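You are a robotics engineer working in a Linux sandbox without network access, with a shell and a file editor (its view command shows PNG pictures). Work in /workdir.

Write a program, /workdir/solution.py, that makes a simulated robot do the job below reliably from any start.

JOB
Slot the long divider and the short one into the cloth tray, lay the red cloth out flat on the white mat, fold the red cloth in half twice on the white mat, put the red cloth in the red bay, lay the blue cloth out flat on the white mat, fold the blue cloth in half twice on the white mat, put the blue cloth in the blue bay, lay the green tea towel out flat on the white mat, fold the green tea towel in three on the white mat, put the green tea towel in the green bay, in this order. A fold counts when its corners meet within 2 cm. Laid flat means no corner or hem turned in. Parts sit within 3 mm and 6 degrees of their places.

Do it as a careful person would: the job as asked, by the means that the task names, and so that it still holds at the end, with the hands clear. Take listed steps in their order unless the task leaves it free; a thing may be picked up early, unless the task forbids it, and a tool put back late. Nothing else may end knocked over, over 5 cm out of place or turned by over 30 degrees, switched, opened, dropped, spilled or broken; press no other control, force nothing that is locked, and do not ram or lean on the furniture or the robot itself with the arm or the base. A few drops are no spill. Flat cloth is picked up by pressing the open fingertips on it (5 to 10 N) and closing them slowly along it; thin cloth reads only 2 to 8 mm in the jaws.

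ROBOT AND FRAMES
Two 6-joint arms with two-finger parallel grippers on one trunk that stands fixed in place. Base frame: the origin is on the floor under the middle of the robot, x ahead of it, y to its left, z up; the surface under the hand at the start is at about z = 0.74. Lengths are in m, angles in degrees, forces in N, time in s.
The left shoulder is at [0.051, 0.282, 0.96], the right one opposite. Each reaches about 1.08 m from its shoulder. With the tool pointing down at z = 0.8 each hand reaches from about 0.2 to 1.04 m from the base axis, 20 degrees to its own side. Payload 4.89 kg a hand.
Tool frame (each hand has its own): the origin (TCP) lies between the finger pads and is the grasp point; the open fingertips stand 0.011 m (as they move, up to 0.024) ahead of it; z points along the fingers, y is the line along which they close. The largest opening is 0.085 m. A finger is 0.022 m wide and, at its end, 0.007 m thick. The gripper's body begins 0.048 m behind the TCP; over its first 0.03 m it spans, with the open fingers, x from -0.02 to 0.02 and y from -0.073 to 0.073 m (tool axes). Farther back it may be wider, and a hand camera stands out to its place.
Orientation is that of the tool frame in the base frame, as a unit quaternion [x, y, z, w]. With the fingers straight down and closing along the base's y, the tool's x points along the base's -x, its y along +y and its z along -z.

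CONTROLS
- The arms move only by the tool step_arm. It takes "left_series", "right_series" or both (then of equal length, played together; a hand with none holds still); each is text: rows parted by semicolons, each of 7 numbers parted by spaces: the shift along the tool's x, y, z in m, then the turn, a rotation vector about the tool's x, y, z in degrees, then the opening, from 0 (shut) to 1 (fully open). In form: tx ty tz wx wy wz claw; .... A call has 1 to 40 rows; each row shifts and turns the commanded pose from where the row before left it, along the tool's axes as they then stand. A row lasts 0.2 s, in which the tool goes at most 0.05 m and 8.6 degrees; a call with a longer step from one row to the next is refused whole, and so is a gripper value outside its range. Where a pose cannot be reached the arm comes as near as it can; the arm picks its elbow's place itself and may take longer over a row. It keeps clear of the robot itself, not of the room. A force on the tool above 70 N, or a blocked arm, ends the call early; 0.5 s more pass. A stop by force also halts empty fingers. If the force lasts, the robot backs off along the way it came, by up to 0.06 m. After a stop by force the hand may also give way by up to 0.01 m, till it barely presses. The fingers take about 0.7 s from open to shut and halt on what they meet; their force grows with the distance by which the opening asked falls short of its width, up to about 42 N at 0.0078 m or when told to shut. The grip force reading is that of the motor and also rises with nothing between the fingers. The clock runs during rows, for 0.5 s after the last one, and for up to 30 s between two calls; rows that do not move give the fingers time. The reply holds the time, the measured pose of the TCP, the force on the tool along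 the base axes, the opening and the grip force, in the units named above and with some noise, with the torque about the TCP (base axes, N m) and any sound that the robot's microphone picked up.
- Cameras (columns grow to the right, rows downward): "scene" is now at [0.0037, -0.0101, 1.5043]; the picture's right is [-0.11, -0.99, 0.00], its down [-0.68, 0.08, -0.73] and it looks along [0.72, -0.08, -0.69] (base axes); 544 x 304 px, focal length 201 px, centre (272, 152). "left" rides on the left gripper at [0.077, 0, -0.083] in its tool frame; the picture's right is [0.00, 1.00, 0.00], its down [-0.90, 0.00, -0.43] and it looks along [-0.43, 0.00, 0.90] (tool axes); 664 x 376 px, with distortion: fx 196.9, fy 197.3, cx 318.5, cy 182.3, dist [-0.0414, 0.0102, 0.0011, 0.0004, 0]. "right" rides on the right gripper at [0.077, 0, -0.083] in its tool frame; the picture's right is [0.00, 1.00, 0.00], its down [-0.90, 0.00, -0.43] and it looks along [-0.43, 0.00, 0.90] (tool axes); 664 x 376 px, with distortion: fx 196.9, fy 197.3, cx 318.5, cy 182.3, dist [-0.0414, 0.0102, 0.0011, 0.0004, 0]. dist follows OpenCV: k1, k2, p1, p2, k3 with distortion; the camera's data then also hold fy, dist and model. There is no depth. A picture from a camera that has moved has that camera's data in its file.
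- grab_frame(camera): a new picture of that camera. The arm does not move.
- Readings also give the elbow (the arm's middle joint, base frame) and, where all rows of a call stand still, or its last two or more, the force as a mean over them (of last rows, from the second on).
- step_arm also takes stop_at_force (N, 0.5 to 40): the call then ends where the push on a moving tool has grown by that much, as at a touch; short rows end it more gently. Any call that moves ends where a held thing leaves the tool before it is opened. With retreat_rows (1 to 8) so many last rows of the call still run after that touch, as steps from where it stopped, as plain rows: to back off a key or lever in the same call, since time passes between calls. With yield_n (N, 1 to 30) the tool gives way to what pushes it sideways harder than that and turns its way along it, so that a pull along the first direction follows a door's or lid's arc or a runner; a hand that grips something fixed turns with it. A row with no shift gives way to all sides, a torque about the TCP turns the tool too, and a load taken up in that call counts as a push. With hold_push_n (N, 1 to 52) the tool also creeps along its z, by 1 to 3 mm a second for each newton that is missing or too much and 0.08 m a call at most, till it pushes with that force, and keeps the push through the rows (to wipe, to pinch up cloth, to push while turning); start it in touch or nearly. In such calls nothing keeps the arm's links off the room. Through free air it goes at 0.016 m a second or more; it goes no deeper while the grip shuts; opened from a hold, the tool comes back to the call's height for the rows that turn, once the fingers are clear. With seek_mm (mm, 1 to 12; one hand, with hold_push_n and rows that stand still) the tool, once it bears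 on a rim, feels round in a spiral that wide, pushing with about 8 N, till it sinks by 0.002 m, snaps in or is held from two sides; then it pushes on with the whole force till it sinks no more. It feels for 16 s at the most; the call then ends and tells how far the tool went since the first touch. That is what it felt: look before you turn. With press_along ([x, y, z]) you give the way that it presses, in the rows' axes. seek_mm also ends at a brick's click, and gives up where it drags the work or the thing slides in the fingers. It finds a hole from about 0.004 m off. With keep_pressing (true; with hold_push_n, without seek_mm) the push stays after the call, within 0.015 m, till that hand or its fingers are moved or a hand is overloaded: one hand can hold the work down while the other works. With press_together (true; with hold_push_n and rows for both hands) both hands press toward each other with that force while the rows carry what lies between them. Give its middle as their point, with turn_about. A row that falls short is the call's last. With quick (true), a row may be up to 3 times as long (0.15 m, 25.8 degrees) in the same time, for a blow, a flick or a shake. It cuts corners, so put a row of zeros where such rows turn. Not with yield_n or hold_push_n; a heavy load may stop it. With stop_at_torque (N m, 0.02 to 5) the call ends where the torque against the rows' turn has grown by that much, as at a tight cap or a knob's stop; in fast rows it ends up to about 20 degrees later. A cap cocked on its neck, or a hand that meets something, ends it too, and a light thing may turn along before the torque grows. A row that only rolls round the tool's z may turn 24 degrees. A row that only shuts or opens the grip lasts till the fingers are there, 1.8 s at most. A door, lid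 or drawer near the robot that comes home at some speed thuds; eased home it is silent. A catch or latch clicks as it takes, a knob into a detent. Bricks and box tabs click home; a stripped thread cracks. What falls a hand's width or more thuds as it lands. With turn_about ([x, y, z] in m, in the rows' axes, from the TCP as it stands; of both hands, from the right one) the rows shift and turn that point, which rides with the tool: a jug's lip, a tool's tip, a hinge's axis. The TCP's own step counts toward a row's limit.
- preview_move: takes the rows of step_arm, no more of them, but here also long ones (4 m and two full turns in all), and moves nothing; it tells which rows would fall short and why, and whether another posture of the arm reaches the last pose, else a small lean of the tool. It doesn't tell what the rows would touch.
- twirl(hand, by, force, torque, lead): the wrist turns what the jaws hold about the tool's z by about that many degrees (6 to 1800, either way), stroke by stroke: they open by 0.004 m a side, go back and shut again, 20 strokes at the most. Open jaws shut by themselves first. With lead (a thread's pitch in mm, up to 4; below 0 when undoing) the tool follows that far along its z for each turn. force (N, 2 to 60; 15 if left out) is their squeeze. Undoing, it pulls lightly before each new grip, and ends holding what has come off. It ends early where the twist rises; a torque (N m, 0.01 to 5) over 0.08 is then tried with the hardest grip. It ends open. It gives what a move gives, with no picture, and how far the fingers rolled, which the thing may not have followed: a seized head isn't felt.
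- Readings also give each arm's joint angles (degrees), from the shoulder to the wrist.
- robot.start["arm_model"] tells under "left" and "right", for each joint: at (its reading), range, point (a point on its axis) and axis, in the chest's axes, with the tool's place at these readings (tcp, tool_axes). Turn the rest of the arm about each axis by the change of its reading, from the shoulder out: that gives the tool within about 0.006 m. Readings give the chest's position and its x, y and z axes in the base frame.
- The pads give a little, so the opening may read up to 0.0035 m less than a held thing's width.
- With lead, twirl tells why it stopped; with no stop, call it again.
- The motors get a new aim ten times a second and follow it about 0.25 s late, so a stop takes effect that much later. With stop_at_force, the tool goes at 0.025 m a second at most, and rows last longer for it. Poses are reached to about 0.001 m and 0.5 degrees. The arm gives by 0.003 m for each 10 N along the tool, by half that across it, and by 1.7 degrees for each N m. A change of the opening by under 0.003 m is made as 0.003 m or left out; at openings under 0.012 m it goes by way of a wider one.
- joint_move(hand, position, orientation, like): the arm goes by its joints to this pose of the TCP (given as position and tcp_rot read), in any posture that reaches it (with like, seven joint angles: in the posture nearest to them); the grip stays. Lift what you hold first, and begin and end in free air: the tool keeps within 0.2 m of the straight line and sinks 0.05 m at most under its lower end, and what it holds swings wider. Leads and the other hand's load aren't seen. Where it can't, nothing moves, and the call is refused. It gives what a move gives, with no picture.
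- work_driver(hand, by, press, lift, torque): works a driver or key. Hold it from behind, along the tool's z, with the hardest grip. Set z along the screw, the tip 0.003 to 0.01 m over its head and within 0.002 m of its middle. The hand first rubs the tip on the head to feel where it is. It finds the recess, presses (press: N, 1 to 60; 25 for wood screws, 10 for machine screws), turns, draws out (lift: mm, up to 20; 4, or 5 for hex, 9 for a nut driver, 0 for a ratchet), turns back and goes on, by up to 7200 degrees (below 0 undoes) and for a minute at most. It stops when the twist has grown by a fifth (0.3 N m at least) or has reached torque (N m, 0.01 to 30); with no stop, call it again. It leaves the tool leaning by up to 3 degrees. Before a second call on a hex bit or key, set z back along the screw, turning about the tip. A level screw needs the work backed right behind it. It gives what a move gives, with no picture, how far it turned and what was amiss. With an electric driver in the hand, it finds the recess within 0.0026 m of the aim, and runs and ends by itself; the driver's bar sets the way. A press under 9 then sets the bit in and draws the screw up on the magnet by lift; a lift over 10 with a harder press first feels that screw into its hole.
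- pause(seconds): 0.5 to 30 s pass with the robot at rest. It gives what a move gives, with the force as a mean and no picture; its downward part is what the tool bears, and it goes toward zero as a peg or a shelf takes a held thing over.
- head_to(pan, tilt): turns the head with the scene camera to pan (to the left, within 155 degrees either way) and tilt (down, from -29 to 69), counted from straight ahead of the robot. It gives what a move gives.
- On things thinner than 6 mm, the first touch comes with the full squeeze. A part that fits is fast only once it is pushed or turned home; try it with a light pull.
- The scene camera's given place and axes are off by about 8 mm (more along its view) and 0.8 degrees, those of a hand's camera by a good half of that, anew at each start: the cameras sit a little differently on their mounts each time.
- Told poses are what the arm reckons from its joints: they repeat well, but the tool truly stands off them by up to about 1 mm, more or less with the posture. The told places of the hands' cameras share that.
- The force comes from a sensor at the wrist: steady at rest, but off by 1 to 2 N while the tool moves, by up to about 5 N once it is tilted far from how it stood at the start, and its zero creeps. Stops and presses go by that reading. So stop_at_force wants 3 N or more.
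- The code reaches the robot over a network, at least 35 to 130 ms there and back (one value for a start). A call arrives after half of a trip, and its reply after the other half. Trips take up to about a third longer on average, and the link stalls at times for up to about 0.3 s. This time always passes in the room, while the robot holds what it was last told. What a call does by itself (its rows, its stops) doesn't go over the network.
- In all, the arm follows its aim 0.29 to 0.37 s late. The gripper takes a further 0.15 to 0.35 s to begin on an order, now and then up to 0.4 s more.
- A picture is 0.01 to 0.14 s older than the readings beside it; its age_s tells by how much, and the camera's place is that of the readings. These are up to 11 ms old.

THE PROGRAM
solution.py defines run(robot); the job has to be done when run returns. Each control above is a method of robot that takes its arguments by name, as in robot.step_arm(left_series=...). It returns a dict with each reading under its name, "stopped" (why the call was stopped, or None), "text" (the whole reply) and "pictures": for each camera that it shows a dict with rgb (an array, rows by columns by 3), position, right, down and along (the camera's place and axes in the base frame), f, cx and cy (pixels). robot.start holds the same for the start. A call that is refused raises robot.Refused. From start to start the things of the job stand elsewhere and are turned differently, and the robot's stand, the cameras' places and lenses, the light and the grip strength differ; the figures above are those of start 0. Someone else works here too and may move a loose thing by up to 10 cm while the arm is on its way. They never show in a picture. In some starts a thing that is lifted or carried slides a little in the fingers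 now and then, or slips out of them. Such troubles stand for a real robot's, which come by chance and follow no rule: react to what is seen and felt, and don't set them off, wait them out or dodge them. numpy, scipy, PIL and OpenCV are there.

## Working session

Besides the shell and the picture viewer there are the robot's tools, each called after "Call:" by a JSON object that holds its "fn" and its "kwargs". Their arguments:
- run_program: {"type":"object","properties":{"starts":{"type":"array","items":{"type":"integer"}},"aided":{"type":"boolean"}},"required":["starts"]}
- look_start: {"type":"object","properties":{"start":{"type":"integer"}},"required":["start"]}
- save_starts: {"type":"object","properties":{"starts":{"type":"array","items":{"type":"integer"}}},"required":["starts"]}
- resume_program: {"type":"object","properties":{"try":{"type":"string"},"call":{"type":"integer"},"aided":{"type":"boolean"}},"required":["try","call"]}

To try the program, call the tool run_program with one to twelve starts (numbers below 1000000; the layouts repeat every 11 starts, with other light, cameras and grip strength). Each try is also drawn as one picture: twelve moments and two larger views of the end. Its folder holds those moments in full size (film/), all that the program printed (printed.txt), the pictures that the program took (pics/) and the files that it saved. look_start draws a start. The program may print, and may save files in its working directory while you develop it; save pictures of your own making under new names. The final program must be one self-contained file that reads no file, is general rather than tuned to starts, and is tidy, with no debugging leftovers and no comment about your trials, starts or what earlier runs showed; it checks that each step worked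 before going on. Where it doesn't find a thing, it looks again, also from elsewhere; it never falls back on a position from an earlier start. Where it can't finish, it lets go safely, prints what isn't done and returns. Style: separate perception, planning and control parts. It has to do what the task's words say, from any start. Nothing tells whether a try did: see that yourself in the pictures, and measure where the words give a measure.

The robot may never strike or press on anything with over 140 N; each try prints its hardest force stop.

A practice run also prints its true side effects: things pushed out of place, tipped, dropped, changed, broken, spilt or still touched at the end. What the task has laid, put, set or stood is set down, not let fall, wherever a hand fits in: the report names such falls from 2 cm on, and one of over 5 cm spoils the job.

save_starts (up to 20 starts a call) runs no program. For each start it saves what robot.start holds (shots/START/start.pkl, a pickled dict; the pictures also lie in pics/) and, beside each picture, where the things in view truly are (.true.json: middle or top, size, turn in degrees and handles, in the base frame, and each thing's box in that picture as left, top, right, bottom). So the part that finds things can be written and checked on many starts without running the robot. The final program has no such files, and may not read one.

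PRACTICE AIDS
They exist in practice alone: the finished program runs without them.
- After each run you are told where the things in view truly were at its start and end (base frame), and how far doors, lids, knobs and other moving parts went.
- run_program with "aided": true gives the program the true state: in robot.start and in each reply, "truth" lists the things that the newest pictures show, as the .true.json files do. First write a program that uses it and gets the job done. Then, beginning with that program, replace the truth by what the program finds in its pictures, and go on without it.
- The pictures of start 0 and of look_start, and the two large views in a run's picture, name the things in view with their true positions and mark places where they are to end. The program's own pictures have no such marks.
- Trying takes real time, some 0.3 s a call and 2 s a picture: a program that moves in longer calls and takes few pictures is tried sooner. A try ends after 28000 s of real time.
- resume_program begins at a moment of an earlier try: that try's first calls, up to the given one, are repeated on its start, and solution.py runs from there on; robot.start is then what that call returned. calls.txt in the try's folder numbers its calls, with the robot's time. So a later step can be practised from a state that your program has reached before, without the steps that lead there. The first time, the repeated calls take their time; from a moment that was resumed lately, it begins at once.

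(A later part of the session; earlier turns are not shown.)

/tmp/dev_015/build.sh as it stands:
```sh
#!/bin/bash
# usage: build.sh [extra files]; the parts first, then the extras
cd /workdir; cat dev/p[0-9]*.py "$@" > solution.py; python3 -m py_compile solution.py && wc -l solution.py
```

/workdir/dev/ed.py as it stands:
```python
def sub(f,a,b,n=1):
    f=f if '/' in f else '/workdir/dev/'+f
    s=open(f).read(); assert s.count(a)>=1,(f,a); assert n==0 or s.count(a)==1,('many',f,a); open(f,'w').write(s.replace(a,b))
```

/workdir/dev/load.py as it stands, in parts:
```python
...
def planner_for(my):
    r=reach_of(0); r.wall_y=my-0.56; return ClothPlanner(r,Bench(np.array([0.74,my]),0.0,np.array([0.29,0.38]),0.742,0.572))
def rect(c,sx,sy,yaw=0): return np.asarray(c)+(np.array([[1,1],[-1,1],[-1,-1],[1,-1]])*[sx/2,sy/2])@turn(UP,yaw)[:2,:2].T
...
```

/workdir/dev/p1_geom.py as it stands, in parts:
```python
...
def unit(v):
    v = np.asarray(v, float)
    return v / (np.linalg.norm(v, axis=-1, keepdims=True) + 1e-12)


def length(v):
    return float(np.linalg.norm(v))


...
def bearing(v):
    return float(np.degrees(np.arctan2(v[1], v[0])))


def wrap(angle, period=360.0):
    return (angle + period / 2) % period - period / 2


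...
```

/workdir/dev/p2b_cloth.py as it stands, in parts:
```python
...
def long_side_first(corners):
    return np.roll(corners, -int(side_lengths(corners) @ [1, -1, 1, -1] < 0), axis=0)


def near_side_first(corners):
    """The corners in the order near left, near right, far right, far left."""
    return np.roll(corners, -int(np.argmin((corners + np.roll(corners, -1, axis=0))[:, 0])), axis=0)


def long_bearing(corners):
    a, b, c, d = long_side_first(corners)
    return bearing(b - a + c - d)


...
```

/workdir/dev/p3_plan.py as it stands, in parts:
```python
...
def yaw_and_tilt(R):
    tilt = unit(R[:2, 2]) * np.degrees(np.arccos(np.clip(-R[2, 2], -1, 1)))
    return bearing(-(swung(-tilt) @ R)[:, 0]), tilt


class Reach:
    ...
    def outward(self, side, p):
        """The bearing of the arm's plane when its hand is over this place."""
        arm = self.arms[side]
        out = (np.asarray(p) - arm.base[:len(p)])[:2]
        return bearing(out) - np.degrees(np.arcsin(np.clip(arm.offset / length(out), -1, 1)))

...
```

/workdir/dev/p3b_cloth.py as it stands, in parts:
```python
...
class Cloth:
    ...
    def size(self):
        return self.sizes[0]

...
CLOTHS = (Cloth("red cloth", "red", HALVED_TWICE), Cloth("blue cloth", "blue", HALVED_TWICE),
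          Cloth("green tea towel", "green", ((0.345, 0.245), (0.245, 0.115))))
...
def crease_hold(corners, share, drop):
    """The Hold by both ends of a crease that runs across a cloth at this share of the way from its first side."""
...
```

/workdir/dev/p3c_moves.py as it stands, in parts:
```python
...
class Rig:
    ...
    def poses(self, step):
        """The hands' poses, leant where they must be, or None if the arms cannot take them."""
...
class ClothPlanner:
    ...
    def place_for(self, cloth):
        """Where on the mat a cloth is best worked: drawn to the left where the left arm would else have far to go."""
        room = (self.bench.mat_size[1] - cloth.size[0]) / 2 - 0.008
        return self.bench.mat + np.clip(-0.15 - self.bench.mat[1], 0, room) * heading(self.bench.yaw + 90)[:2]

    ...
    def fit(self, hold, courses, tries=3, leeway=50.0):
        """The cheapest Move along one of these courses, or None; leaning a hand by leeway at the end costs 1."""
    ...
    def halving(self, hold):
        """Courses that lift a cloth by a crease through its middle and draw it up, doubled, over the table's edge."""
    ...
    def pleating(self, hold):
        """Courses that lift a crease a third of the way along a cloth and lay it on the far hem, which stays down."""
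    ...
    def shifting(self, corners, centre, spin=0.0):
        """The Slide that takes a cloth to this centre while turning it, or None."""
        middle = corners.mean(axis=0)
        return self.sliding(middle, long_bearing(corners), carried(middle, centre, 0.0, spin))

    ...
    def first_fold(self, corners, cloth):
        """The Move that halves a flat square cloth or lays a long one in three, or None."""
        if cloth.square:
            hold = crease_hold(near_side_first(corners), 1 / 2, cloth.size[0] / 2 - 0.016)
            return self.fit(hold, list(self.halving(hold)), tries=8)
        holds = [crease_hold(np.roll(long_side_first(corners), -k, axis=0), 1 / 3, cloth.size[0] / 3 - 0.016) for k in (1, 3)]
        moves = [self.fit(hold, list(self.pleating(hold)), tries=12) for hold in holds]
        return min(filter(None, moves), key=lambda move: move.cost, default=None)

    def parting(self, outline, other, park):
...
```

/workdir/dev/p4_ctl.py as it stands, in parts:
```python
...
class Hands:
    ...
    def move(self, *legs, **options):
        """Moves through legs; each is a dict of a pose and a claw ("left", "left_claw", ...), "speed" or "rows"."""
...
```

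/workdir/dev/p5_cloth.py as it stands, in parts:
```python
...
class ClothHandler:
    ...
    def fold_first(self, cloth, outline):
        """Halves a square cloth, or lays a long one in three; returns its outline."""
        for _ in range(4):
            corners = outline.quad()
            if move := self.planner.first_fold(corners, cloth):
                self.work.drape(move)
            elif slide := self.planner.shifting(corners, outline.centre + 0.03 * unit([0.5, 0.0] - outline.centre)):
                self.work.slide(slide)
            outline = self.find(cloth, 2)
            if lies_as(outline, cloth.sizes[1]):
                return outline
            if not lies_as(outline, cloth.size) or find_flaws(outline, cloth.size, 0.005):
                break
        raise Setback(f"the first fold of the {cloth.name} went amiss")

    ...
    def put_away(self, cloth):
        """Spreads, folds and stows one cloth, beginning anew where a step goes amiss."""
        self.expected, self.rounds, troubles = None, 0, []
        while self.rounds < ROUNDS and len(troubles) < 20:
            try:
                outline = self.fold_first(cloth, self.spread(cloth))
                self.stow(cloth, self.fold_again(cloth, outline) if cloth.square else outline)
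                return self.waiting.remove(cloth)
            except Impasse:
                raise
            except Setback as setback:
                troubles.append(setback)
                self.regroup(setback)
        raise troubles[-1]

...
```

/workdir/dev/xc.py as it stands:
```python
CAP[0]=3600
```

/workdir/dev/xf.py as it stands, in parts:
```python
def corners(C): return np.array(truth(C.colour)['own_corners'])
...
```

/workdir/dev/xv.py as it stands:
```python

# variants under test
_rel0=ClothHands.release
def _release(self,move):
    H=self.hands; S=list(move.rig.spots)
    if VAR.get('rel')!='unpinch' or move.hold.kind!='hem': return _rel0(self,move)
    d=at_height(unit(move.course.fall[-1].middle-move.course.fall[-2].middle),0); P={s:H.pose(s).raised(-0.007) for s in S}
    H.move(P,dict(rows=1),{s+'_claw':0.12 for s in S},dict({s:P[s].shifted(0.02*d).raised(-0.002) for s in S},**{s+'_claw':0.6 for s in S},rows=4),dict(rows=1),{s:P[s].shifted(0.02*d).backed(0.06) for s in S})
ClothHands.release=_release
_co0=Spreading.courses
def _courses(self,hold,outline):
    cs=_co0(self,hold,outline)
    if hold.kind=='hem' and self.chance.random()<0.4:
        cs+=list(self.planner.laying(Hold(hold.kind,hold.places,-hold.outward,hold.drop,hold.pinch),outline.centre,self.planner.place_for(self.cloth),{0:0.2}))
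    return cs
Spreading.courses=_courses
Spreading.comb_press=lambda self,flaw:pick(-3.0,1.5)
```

View /workdir/runs/037_start7/film.png

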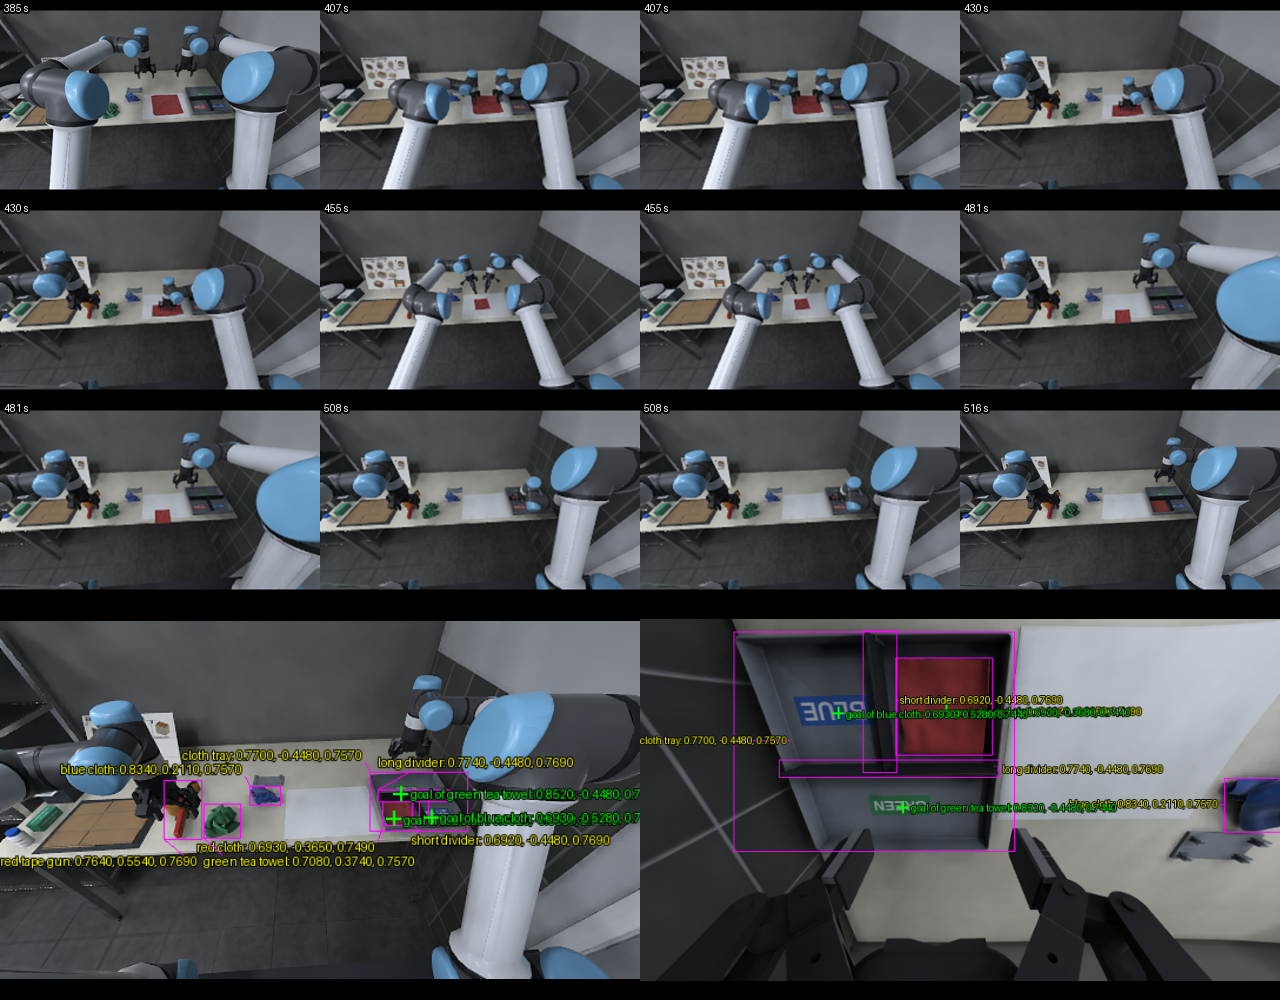

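```bash
cd /workdir; cat /tmp/t13.py; cat dev/load.py; cat dev/fake2.py | head -60; for d in runs/031_*; do echo $d $(grep -a -c "PLAN" $d/log.txt) $(grep -a -E "DONE|^real" $d/log.txt | sed -E 's/\(.*\)//' | tr '\n' ' '); done
```

```text
exec(open('/workdir/dev/load.py').read())
import time
def desc(m):
    if not m: return 'NONE'
    return ' '.join(f"{s[0]}:z{np.round(m.scoop[-1][s].R[:,2],1)}→{np.round(m.course[-1][s].R[:,2],1)}" for s in m.scoop[0]).replace('  ',' ').replace('[ ','[')
for my in (-0.03,-0.08,-0.18,-0.28,-0.38):
    P=planner_for(my); E=EdgePlanner(P.reach,P.bench); C=CLOTHS[0]; c=P.place_for(C); t=time.time(); print('my',my)
    print('  f1',[(m:=P.first_fold(rect(c+d,.245,.245,a),C)) and round(m.cost,1) for d,a in (([0,0],0),([.015,-.015],8),([.015,-.015],-8))],
      'towel',[(m:=P.first_fold(rect(P.place_for(CLOTHS[2])+d,.245,.345,a),CLOTHS[2])) and (round(m.cost,1),round(m.hold.outward[1])) for d,a in (([0,0],0),([.015,-.015],8),([.015,-.015],-8))])
    s=P.presenting(rect([0.68,c[1]],.1225,.245),heading(90)[:2],2); g=s.poses[-1].p[:2]; print('  turn',s.side,g,s.spin)
    for a in (0,5,-5): print('  f2',desc(E.folding_over(rect(g,.245,.1225,a))))
    s=P.presenting(rect(g+[.06,0],.1225,.1225),heading(0)[:2],4); g=s.poses[-1].p[:2]; print('  turn',s.side,g,s.spin)
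    T=Pose(np.array([0.77,my-0.37,0.744]),np.eye(3))
    for col in ('red','blue'): print('  ',col,desc(E.into_bay(rect(g,.1225,.1225),0.025,T@Pose(at_height(BAYS[col],0),np.eye(3)),{0:0.008,-90:0.008})))
    for dy in (0.115,-0.115):
        s=P.presenting(rect([0.74,my+dy],.245,.115),heading(180)[:2],3); g=s.poses[-1].p[:2]
        print('   green',dy,desc(E.into_bay(rect(g,.245,.115),0,T@Pose(at_height(BAYS['green'],0),np.eye(3)),{90:0.065,-90:0.022})))
    print('  ',round(time.time()-t,1),'s')
import sys, os, pickle, json, glob
PARTS=sorted(glob.glob('/workdir/dev/p[0-9]*.py'))
for f in PARTS: exec(compile(open(f).read(),f,'exec'))
np.set_printoptions(precision=3,suppress=True,linewidth=200)
def start(i): return pickle.load(open(f'/workdir/shots/{i}/start.pkl','rb'))
def shot(path,mount=True):
    path=path.rsplit('.',1)[0]
    d=pickle.load(open(path+'.pkl','rb')); d['cam']['rgb']=cv2.imread(path+'.png')[...,::-1].copy()
    p=Picture(d['cam'],Pose(*d['mount']) if mount and d.get('mount') is not None else None); p.truth={t['name']:t for t in d['truth'] or []}; p.state=d['state']; p.name=path
    return p
def tile(ims,cols):
    H=max(i.shape[0] for i in ims);W=max(i.shape[1] for i in ims)
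    ims=[cv2.copyMakeBorder(i,0,H-i.shape[0]+2,0,W-i.shape[1]+2,0) for i in ims]
    while len(ims)%cols: ims.append(ims[0]*0)
    return np.vstack([np.hstack(ims[r:r+cols]) for r in range(0,len(ims),cols)])
def truths(i):
    T={}
    for f in glob.glob(f'/workdir/shots/{i}/pics/*.true.json'):
        d=json.load(open(f)); d=d if isinstance(d,list) else d.get('things',d)
        for t in d: T[t['name']]=t
    return T
def reach_of(i):
    st=start(i); r=Reach({h:ArmModel(st['arm_model'][h],np.array(st['chest position'])) for h in SIDES}); r.wall_y=truths(i)['white mat']['top'][1]-0.56; return r
def events(path):
    out=[]
    with open(path+'/events.pkl','rb') as f:
        try:
            while True:
                e=pickle.load(f); e['T']={t['name']:t for t in e['truth'] or []}; out.append(e)
        except EOFError: pass
    return out
NAMES={'red':'red cloth','blue':'blue cloth','green':'green tea towel'}
def own(e,c=None): return np.array(e['T'][NAMES[c or e['colour']]]['own_corners'])
def opn(e,c=None): return e['T'][NAMES[c or e['colour']]]['lies_open']
def topz(e,c=None): return e['T'][NAMES[c or e['colour']]]['top_z']
def runs(r): return sorted(glob.glob(f'/workdir/runs/{r}_start*'),key=lambda p:int(p.split('start')[1]))
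def dataset(*names):
    D=sum((pickle.load(open(f'/workdir/sets/{n}.pkl','rb')) for n in names),[])
    for d in D:
        g=Grid(d['centre'],0.3,0.001); d['o']=Outline(np.unpackbits(d['mask']).reshape(600,600)>0,g,d['whole'])
        d['C']=next(c for c in CLOTHS if c.colour==d['colour'])
    return D
def planner_for(my):
    r=reach_of(0); r.wall_y=my-0.56; return ClothPlanner(r,Bench(np.array([0.74,my]),0.0,np.array([0.29,0.38]),0.742,0.572))
def rect(c,sx,sy,yaw=0): return np.asarray(c)+(np.array([[1,1],[-1,1],[-1,-1],[1,-1]])*[sx/2,sy/2])@turn(UP,yaw)[:2,:2].T
def outline_of(poly):
    g=Grid(poly.mean(0),0.3,0.001); m=np.zeros((600,600),np.uint8); cv2.fillPoly(m,[np.round(g.to_pixels(poly)).astype(np.int32)],1); return Outline(m>0,g,True)
# kinematic stand-in with a ray-cast picture: python3 dev/fake2.py START [flat]
import sys,os,pickle,glob,json,types,numpy as np,cv2
m=types.ModuleType('sol'); sys.modules['sol']=m
os.makedirs('/tmp/fk',exist_ok=True); os.chdir('/tmp/fk')
exec(compile(open('/workdir/solution.py').read(),'/workdir/solution.py','exec'),m.__dict__)
globals().update({k:getattr(m,k) for k in 'Pose Rotation turn UP Picture at_height bearing length BAYS'.split()})
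class Fake:
    class Refused(Exception): pass
    def __init__(s,i):
        s.start=pickle.load(open(f'/workdir/shots/{i}/start.pkl','rb')); s.st={k:v for k,v in s.start.items() if k!='pictures'}; s.T={}
        for f in glob.glob(f'/workdir/shots/{i}/pics/*.true.json'):
            d=json.load(open(f)); d=d if isinstance(d,list) else d.get('things',d)
            for t in d: s.T[t['name']]=t
        s.mat=np.array(s.T['white mat']['top']); s.plates={n:Pose(np.array(s.T[n]['centre']),turn(UP,s.T[n]['yaw'])) for n in ('long divider','short divider')}; s.held={}
        s.mount={}; s.rays={}
        for h in ('left','right'):
            d=s.start['pictures'][h]; p=Picture(d); s.mount[h]=s.pose(h).inverse()@p.told
            v,u=np.indices(d['rgb'].shape[:2]); s.rays[h]=p.rays(np.dstack([u,v]))@p.pose.R
        s.st.update(stopped=None,text=''); s.up(); s.start['truth']=s.st['truth']
        s.cloths=getattr(m,'FAKE_CLOTHS',lambda s:[])
    def pose(s,h): return Pose(np.array(s.st[h+'_position']),Rotation.from_quat(s.st[h+'_tcp_rot']).as_matrix())
    def up(s):
        for n,p in s.plates.items(): s.T[n].update(centre=p.p.round(4).tolist(),yaw=bearing(p.R[:,0]))
        s.st['truth']=list(s.T.values())
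    def step_arm(s,**k):
        for h in ('left','right'):
            if h+'_series' not in k: continue
            P=s.pose(h); rows=k[h+'_series'].split(';'); assert len(rows)<=40; q=3 if k.get('quick') else 1
            for r in rows:
                v=np.array(r.split(),float); assert np.linalg.norm(v[:3])<=0.05*q and np.linalg.norm(v[3:6])<=8.6*q,v
                P=P@m.small_pose(v)
                if v[6]>0.05:
                    o=s.held.pop(h,None)
                    if o and s.plates[o[0]].p[2]>0.8 and not any(x[0]==o[0] for x in s.held.values()):
                        p=s.plates[o[0]]; s.plates[o[0]]=Pose(at_height(p.p,0.745),turn(UP,bearing(p.R[:,0])+20)@turn([1,0,0],90))
                elif h not in s.held:
                    for n,p in s.plates.items():
                        b=p.inverse()@(P@[0,0,0.012])
                        if abs(P.R[:,1]@p.R[:,2])>0.9 and abs(b[1])<0.02 and abs(b[2])<0.01: s.held[h]=(n,P.inverse()@p)
                        elif abs(b[1])<0.012 and abs(b[2])<0.03 and abs(b[0])<s.T[n]['size'][0]/2:
                            y=P.R[:,1]*np.sign(P.R[:,1]@p.R[:,1]); R=Rotation.align_vectors([y],[p.R[:,1]])[0].as_matrix()@p.R
                            s.held[h]=(n,P.inverse()@Pose(P@[0,0,0.012]-R@(b*[1,0,1]),R))
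                if h in s.held:
                    n,g=s.held[h]
                    if (P@g).p[2]<0.769 and n=='x': break
                    s.plates[n]=P@g
            s.st.update({h+'_position':P.p.round(4).tolist(),h+'_tcp_rot':Rotation.from_matrix(P.R).as_quat().tolist(),h+'_opening':max(0.05 if h in s.held and abs(s.held[h][1].R[1,2])>0.9 else 0.002 if h in s.held else 0,round(v[6]*0.085,4)),h+'_force':[0,0,round(max(0,0.7665-P.p[2])*3300,1)]})
        s.st['clock']=round(s.st['clock']+0.2*len(rows)+0.5,1); s.up()
        return dict(s.st)
    def pause(s,**k): return dict(s.st)
    head_to=pause
    def grab_frame(s,camera):
        d=dict(s.start['pictures'][camera])
        if camera!='scene':
            C=s.pose(camera)@s.mount[camera]; r=s.rays[camera]@C.R.T; im=np.zeros(r.shape,np.float32)+(190,182,160)
            def on(z): return (C.p+r*((z-C.p[2])/np.minimum(r[...,2:],-1e-3)))[...,:2]
            im[(abs(on(0.742)-s.mat[:2])<(0.145,0.19)).all(-1)]=205
            t=on(0.744)-s.mat[:2]-[0.03,-0.37]; im[(abs(t)<0.16).all(-1)]=(125,130,135)
            for c,col in (('red',(200,60,60)),('blue',(50,100,190)),('green',(60,160,90))): im[(abs(t-BAYS[c])<(0.02,0.055)).all(-1)]=col
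            for col,poly in s.cloths(s):
runs/031_start0 59 DONE long divider T218 DONE short divider T334 DONE red 36 T2637 real 3640.403206348419
runs/031_start10 61 DONE long divider T287 DONE short divider T397 DONE red 5 T810 DONE blue 18 T2101 real 3635.2788405418396
runs/031_start18 56 DONE long divider T209 DONE short divider T322 DONE red 28 T2116 DONE blue 9 T2756 real 3613.7794172763824
runs/031_start19 80 DONE long divider T197 DONE short divider T325 DONE red 9 T746 real 3620.982492208481
runs/031_start2 66 DONE long divider T181 DONE short divider T288 DONE red 25 T1345 real 3607.5493454933167
runs/031_start20 54 DONE long divider T403 DONE short divider T539 DONE red 7 T1065 DONE blue 22 T2369 real 3620.910983800888
runs/031_start3 60 DONE long divider T229 DONE short divider T337 real 3600.281085252762
runs/031_start4 66 DONE long divider T186 DONE short divider T302 DONE red 33 T1956 DONE blue 3 T2351 real 3631.921133518219
runs/031_start5 63 DONE long divider T206 DONE short divider T329 real 3628.173291683197
runs/031_start7 56 DONE long divider T197 DONE short divider T304 DONE red 5 T694 real 3995.867478609085
runs/031_start8 64 DONE long divider T197 DONE short divider T301 DONE red 13 T969 DONE blue 12 T1644 real 3633.8928384780884
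runs/031_start9 53 DONE long divider T268 DONE short divider T380 DONE red 4 T743 DONE blue 5 T1172 real 3613.6325039863586
```

```bash
cd /workdir; cat > /tmp/t14.py <<'EOF'
exec(open('/workdir/dev/load.py').read())
import time
C=CLOTHS[2]
for my in (-0.38,):
    P=planner_for(my)
    for dx,dy,a in itertools.product((0,-0.02,-0.045),(0.01,0.06,0.11),(0,-15,15,-30,30)):
        t=time.time(); q=rect(P.bench.mat+[dx,dy],.245,.345,a); out=[]
        for k in (1,3):
            hold=crease_hold(np.roll(long_side_first(q), -k, axis=0), 1 / 3, C.size[0] / 3 - 0.016)
            m=P.fit(hold,list(P.pleating(hold)),tries=12)
            out.append((round(hold.outward[1]),m and (round(m.cost,1),{s[0]:(round(p.p[0],2),round(length(yaw_and_tilt(p.R)[1]))) for s,p in m.rig.spots.items()})))
        print(my,dx,dy,a,out,round(time.time()-t,1),flush=True)
EOF
timeout 550 python3 /tmp/t14.py | sed 's/np.float64//g'
```

```text
-0.38 0 0.01 0 [(1, None), (-1, None)] 0.3
-0.38 0 0.01 -15 [(1, (0.8, {'l': ((0.62), 30), 'r': ((0.83), 0)})), (-1, None)] 0.3
-0.38 0 0.01 15 [(1, None), (-1, None)] 0.3
-0.38 0 0.01 -30 [(1, (0.5, {'l': ((0.62), 20), 'r': ((0.8), 10)})), (-1, (1.2, {'r': ((0.86), 0), 'l': ((0.68), 20)}))] 0.6
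-0.38 0 0.01 30 [(1, None), (-1, None)] 0.0
-0.38 0 0.06 0 [(1, (1.3, {'l': ((0.64), 40), 'r': ((0.84), 0)})), (-1, None)] 0.3
-0.38 0 0.06 -15 [(1, (0.4, {'l': ((0.62), 20), 'r': ((0.83), 10)})), (-1, (1.8, {'r': ((0.86), 0), 'l': ((0.65), 20)}))] 0.9
-0.38 0 0.06 15 [(1, None), (-1, None)] 0.3
-0.38 0 0.06 -30 [(1, (0.4, {'l': ((0.62), 10), 'r': ((0.8), 0)})), (-1, (0.6, {'r': ((0.86), 0), 'l': ((0.68), 10)}))] 0.6
-0.38 0 0.06 30 [(1, None), (-1, None)] 0.0
-0.38 0 0.11 0 [(1, (0.1, {'l': ((0.64), 10), 'r': ((0.84), 0)})), (-1, (2.4, {'r': ((0.84), 0), 'l': ((0.64), 20)}))] 1.0
-0.38 0 0.11 -15 [(1, (0.3, {'l': ((0.62), 10), 'r': ((0.83), 0)})), (-1, (1.1, {'r': ((0.86), 0), 'l': ((0.65), 10)}))] 0.5
-0.38 0 0.11 15 [(1, None), (-1, None)] 0.4
-0.38 0 0.11 -30 [(1, (0.5, {'l': ((0.62), 10), 'r': ((0.8), 0)})), (-1, (0.3, {'r': ((0.86), 0), 'l': ((0.68), 10)}))] 0.6
-0.38 0 0.11 30 [(1, None), (-1, None)] 0.7
-0.38 -0.02 0.01 0 [(1, None), (-1, None)] 0.3
-0.38 -0.02 0.01 -15 [(1, (0.8, {'l': ((0.6), 30), 'r': ((0.81), 0)})), (-1, (3.2, {'r': ((0.84), 0), 'l': ((0.63), 20)}))] 0.7
-0.38 -0.02 0.01 15 [(1, None), (-1, None)] 0.3
-0.38 -0.02 0.01 -30 [(1, (0.2, {'l': ((0.6), 10), 'r': ((0.78), 0)})), (-1, (1.1, {'r': ((0.84), 0), 'l': ((0.66), 20)}))] 0.5
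-0.38 -0.02 0.01 30 [(1, None), (-1, None)] 0.0
-0.38 -0.02 0.06 0 [(1, (0.7, {'l': ((0.62), 30), 'r': ((0.82), 0)})), (-1, None)] 0.3
-0.38 -0.02 0.06 -15 [(1, (0.1, {'l': ((0.6), 10), 'r': ((0.81), 0)})), (-1, (1.6, {'r': ((0.84), 0), 'l': ((0.63), 20)}))] 0.8
-0.38 -0.02 0.06 15 [(1, None), (-1, None)] 0.3
-0.38 -0.02 0.06 -30 [(1, (0.3, {'l': ((0.6), 10), 'r': ((0.78), 0)})), (-1, (0.6, {'r': ((0.84), 0), 'l': ((0.66), 10)}))] 0.4
-0.38 -0.02 0.06 30 [(1, None), (-1, None)] 0.4
-0.38 -0.02 0.11 0 [(1, (0.1, {'l': ((0.62), 10), 'r': ((0.82), 0)})), (-1, (2.1, {'r': ((0.82), 0), 'l': ((0.62), 10)}))] 0.8
-0.38 -0.02 0.11 -15 [(1, (0.2, {'l': ((0.6), 10), 'r': ((0.81), 0)})), (-1, (1.0, {'r': ((0.84), 0), 'l': ((0.63), 10)}))] 0.4
-0.38 -0.02 0.11 15 [(1, None), (-1, None)] 0.6
-0.38 -0.02 0.11 -30 [(1, (0.4, {'l': ((0.6), 10), 'r': ((0.78), 0)})), (-1, (0.3, {'r': ((0.84), 0), 'l': ((0.66), 10)}))] 0.5
-0.38 -0.02 0.11 30 [(1, None), (-1, None)] 0.7
-0.38 -0.045 0.01 0 [(1, None), (-1, None)] 0.3
-0.38 -0.045 0.01 -15 [(1, (0.3, {'l': ((0.58), 20), 'r': ((0.78), 0)})), (-1, (2.6, {'r': ((0.81), 0), 'l': ((0.61), 20)}))] 1.1
-0.38 -0.045 0.01 15 [(1, None), (-1, None)] 0.4
-0.38 -0.045 0.01 -30 [(1, (0.2, {'l': ((0.58), 10), 'r': ((0.76), 0)})), (-1, (1.0, {'r': ((0.81), 0), 'l': ((0.63), 10)}))] 0.5
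-0.38 -0.045 0.01 30 [(1, None), (-1, None)] 0.0
-0.38 -0.045 0.06 0 [(1, (0.3, {'l': ((0.59), 20), 'r': ((0.8), 0)})), (-1, (3.1, {'r': ((0.8), 0), 'l': ((0.59), 10)}))] 1.2
-0.38 -0.045 0.06 -15 [(1, (0.1, {'l': ((0.58), 10), 'r': ((0.78), 0)})), (-1, (1.5, {'r': ((0.81), 0), 'l': ((0.61), 20)}))] 0.8
-0.38 -0.045 0.06 15 [(1, None), (-1, None)] 0.4
-0.38 -0.045 0.06 -30 [(1, (0.2, {'l': ((0.58), 10), 'r': ((0.76), 0)})), (-1, (0.5, {'r': ((0.81), 0), 'l': ((0.63), 10)}))] 0.4
-0.38 -0.045 0.06 30 [(1, None), (-1, None)] 0.7
-0.38 -0.045 0.11 0 [(1, (0.1, {'l': ((0.59), 10), 'r': ((0.8), 0)})), (-1, (1.9, {'r': ((0.8), 0), 'l': ((0.59), 10)}))] 0.9
-0.38 -0.045 0.11 -15 [(1, (0.2, {'l': ((0.58), 10), 'r': ((0.78), 0)})), (-1, (0.8, {'r': ((0.81), 0), 'l': ((0.61), 10)}))] 0.4
-0.38 -0.045 0.11 15 [(1, (0.8, {'l': ((0.61), 30), 'r': ((0.81), 0)})), (-1, (3.5, {'r': ((0.78), 10), 'l': ((0.58), 10)}))] 1.0
-0.38 -0.045 0.11 -30 [(1, (0.3, {'l': ((0.58), 10), 'r': ((0.76), 0)})), (-1, (0.2, {'r': ((0.81), 0), 'l': ((0.63), 10)}))] 0.3
-0.38 -0.045 0.11 30 [(1, None), (-1, None)] 0.7
```

```bash
cd /workdir; cat > /tmp/e.py <<'EOF'
exec(open('/workdir/dev/ed.py').read())
sub('p3c_moves.py','''        """The Move that halves a flat square cloth or lays a long one in three, or None."""
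        if cloth.square:
            hold = crease_hold(near_side_first(corners), 1 / 2, cloth.size[0] / 2 - 0.016)
            return self.fit(hold, list(self.halving(hold)), tries=8)
        holds = [crease_hold(np.roll(long_side_first(corners), -k, axis=0), 1 / 3, cloth.size[0] / 3 - 0.016) for k in (1, 3)]
        moves = [self.fit(hold, list(self.pleating(hold)), tries=12) for hold in holds]
        return min(filter(None, moves), key=lambda move: move.cost, default=None)
''','''        """The Move that halves a flat square cloth, or lays a long one in three away from the tray; or None."""
        if cloth.square:
            hold = crease_hold(near_side_first(corners), 1 / 2, cloth.size[0] / 2 - 0.016)
            return self.fit(hold, list(self.halving(hold)), tries=8)
        hold = crease_hold(np.roll(near_side_first(corners), -1, axis=0), 1 / 3, cloth.size[0] / 3 - 0.016)
        return self.fit(hold, list(self.pleating(hold)), tries=12)

    def handier(self, corners):
        """The Slide that takes a cloth a little nearer and turns it to face the robot, or None."""
        middle = corners.mean(axis=0)
        spin = wrap(bearing(middle) - long_bearing(corners), 90)
        return self.shifting(corners, middle + 0.015 * unit([0.4, 0.0] - middle), np.clip(spin, -15, 15))
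''')
sub('p5_cloth.py',"self.planner.shifting(corners, outline.centre + 0.03 * unit([0.5, 0.0] - outline.centre))","self.planner.handier(corners)")
sub('p5_cloth.py',"len(troubles) < 20","len(troubles) < 10")
EOF
python3 /tmp/e.py
cat > /tmp/t14.py <<'EOF'
exec(open('/workdir/dev/load.py').read())
C=CLOTHS[2]
for my in (-0.03,-0.08,-0.13,-0.18,-0.28,-0.38):
    P=planner_for(my)
    for d,a in (([0,0],0),([.015,-.015],8),([.015,-.015],-8),([-.015,.015],8)):
        q=rect(P.place_for(C)+d,.245,.345,a); out=[]
        for k in range(4):
            m=P.first_fold(q,C)
            if m: out.append((round(m.cost,1),{s[0]:(round(p.p[0],2),round(length(yaw_and_tilt(p.R)[1]))) for s,p in m.rig.spots.items()})); break
            s=P.handier(q); a+=s.spin; q=rect(s.poses[-1].p[:2],.245,.345,a); out.append(round(a))
        print(my,d,out,flush=True)
EOF
timeout 550 python3 /tmp/t14.py | sed 's/np.float64//g'; grep -a -E "PLAN fold|VIEW green" runs/031_start4/log.txt | tail -5 | cut -c1-200
```

```text
-0.03 [0, 0] [(0.4, {'r': ((0.64), 20), 'l': ((0.84), 10)})]
-0.03 [0.015, -0.015] [(0.7, {'l': ((0.66), 10), 'r': ((0.87), 0)})]
-0.03 [0.015, -0.015] [(0.4, {'r': ((0.64), 20), 'l': ((0.85), 10)})]
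-0.03 [-0.015, 0.015] [(0.1, {'r': ((0.63), 10), 'l': ((0.84), 0)})]
-0.08 [0, 0] [(0.7, {'l': ((0.64), 10), 'r': ((0.84), 0)})]
-0.08 [0.015, -0.015] [(0.4, {'l': ((0.66), 10), 'r': ((0.87), 0)})]
-0.08 [0.015, -0.015] [(0.9, {'l': ((0.64), 10), 'r': ((0.85), 0)})]
-0.08 [-0.015, 0.015] [(0.4, {'r': ((0.63), 20), 'l': ((0.84), 10)})]
-0.13 [0, 0] [(0.4, {'l': ((0.64), 10), 'r': ((0.84), 0)})]
-0.13 [0.015, -0.015] [(0.3, {'l': ((0.66), 10), 'r': ((0.87), 0)})]
-0.13 [0.015, -0.015] [(0.7, {'l': ((0.64), 10), 'r': ((0.85), 0)})]
-0.13 [-0.015, 0.015] [(0.3, {'l': ((0.63), 10), 'r': ((0.84), 0)})]
-0.18 [0, 0] [(0.3, {'l': ((0.64), 10), 'r': ((0.84), 0)})]
-0.18 [0.015, -0.015] [(0.2, {'l': ((0.66), 10), 'r': ((0.87), 0)})]
-0.18 [0.015, -0.015] [(0.5, {'l': ((0.64), 10), 'r': ((0.85), 0)})]
-0.18 [-0.015, 0.015] [(0.2, {'l': ((0.63), 10), 'r': ((0.84), 0)})]
-0.28 [0, 0] [(0.1, {'l': ((0.64), 10), 'r': ((0.84), 0)})]
-0.28 [0.015, -0.015] [-7, (0.2, {'l': ((0.63), 10), 'r': ((0.84), 0)})]
-0.28 [0.015, -0.015] [(0.2, {'l': ((0.64), 10), 'r': ((0.85), 0)})]
-0.28 [-0.015, 0.015] [(0.1, {'l': ((0.63), 10), 'r': ((0.84), 0)})]
-0.38 [0, 0] [-15, (0.8, {'l': ((0.61), 30), 'r': ((0.82), 0)})]
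-0.38 [0.015, -0.015] [-7, -22, (0.4, {'l': ((0.62), 20), 'r': ((0.81), 10)})]
-0.38 [0.015, -0.015] [-23, (0.9, {'l': ((0.63), 30), 'r': ((0.82), 10)})]
-0.38 [-0.015, 0.015] [-7, (0.7, {'l': ((0.6), 30), 'r': ((0.81), 0)})]
  VIEW green 0.89 0.86 at [7, -4] box [343, 222] -90 true [204, 322, 214, 326] z [17, 23, 13, 10] top 23 T3482
  VIEW green 0.89 0.87 at [6, -5] box [341, 221] 90 true [204, 324, 218, 326] z [17, 23, 9, 11] top 23 T3509
  VIEW green 0.86 0.85 at [3, 0] box [340, 220] 89 true [203, 323, 218, 324] z [17, 21, 9, 11] top 21 T3538
  VIEW green 0.88 0.86 at [10, 0] box [340, 221] -90 true [205, 322, 220, 327] z [17, 21, 9, 8] top 21 T3570
  VIEW green 0.91 0.90 at [-22, 12] box [345, 240] -88 true [229, 321, 209, 338] z [1, 16, 1, 1] top 25 T3632
```

```bash
cd /workdir; df -h /workdir | tail -1; du -sh runs; echo "CAP[0]=4800" > dev/xc.py; dev/build.sh dev/dbg.py dev/devlib.py dev/xv.py dev/xc.py; tar czf bak/dev_038.tgz dev
```

```text
/dev/vda        252G  7.9G   74G  10% /
6.2G	runs
2875 solution.py
```

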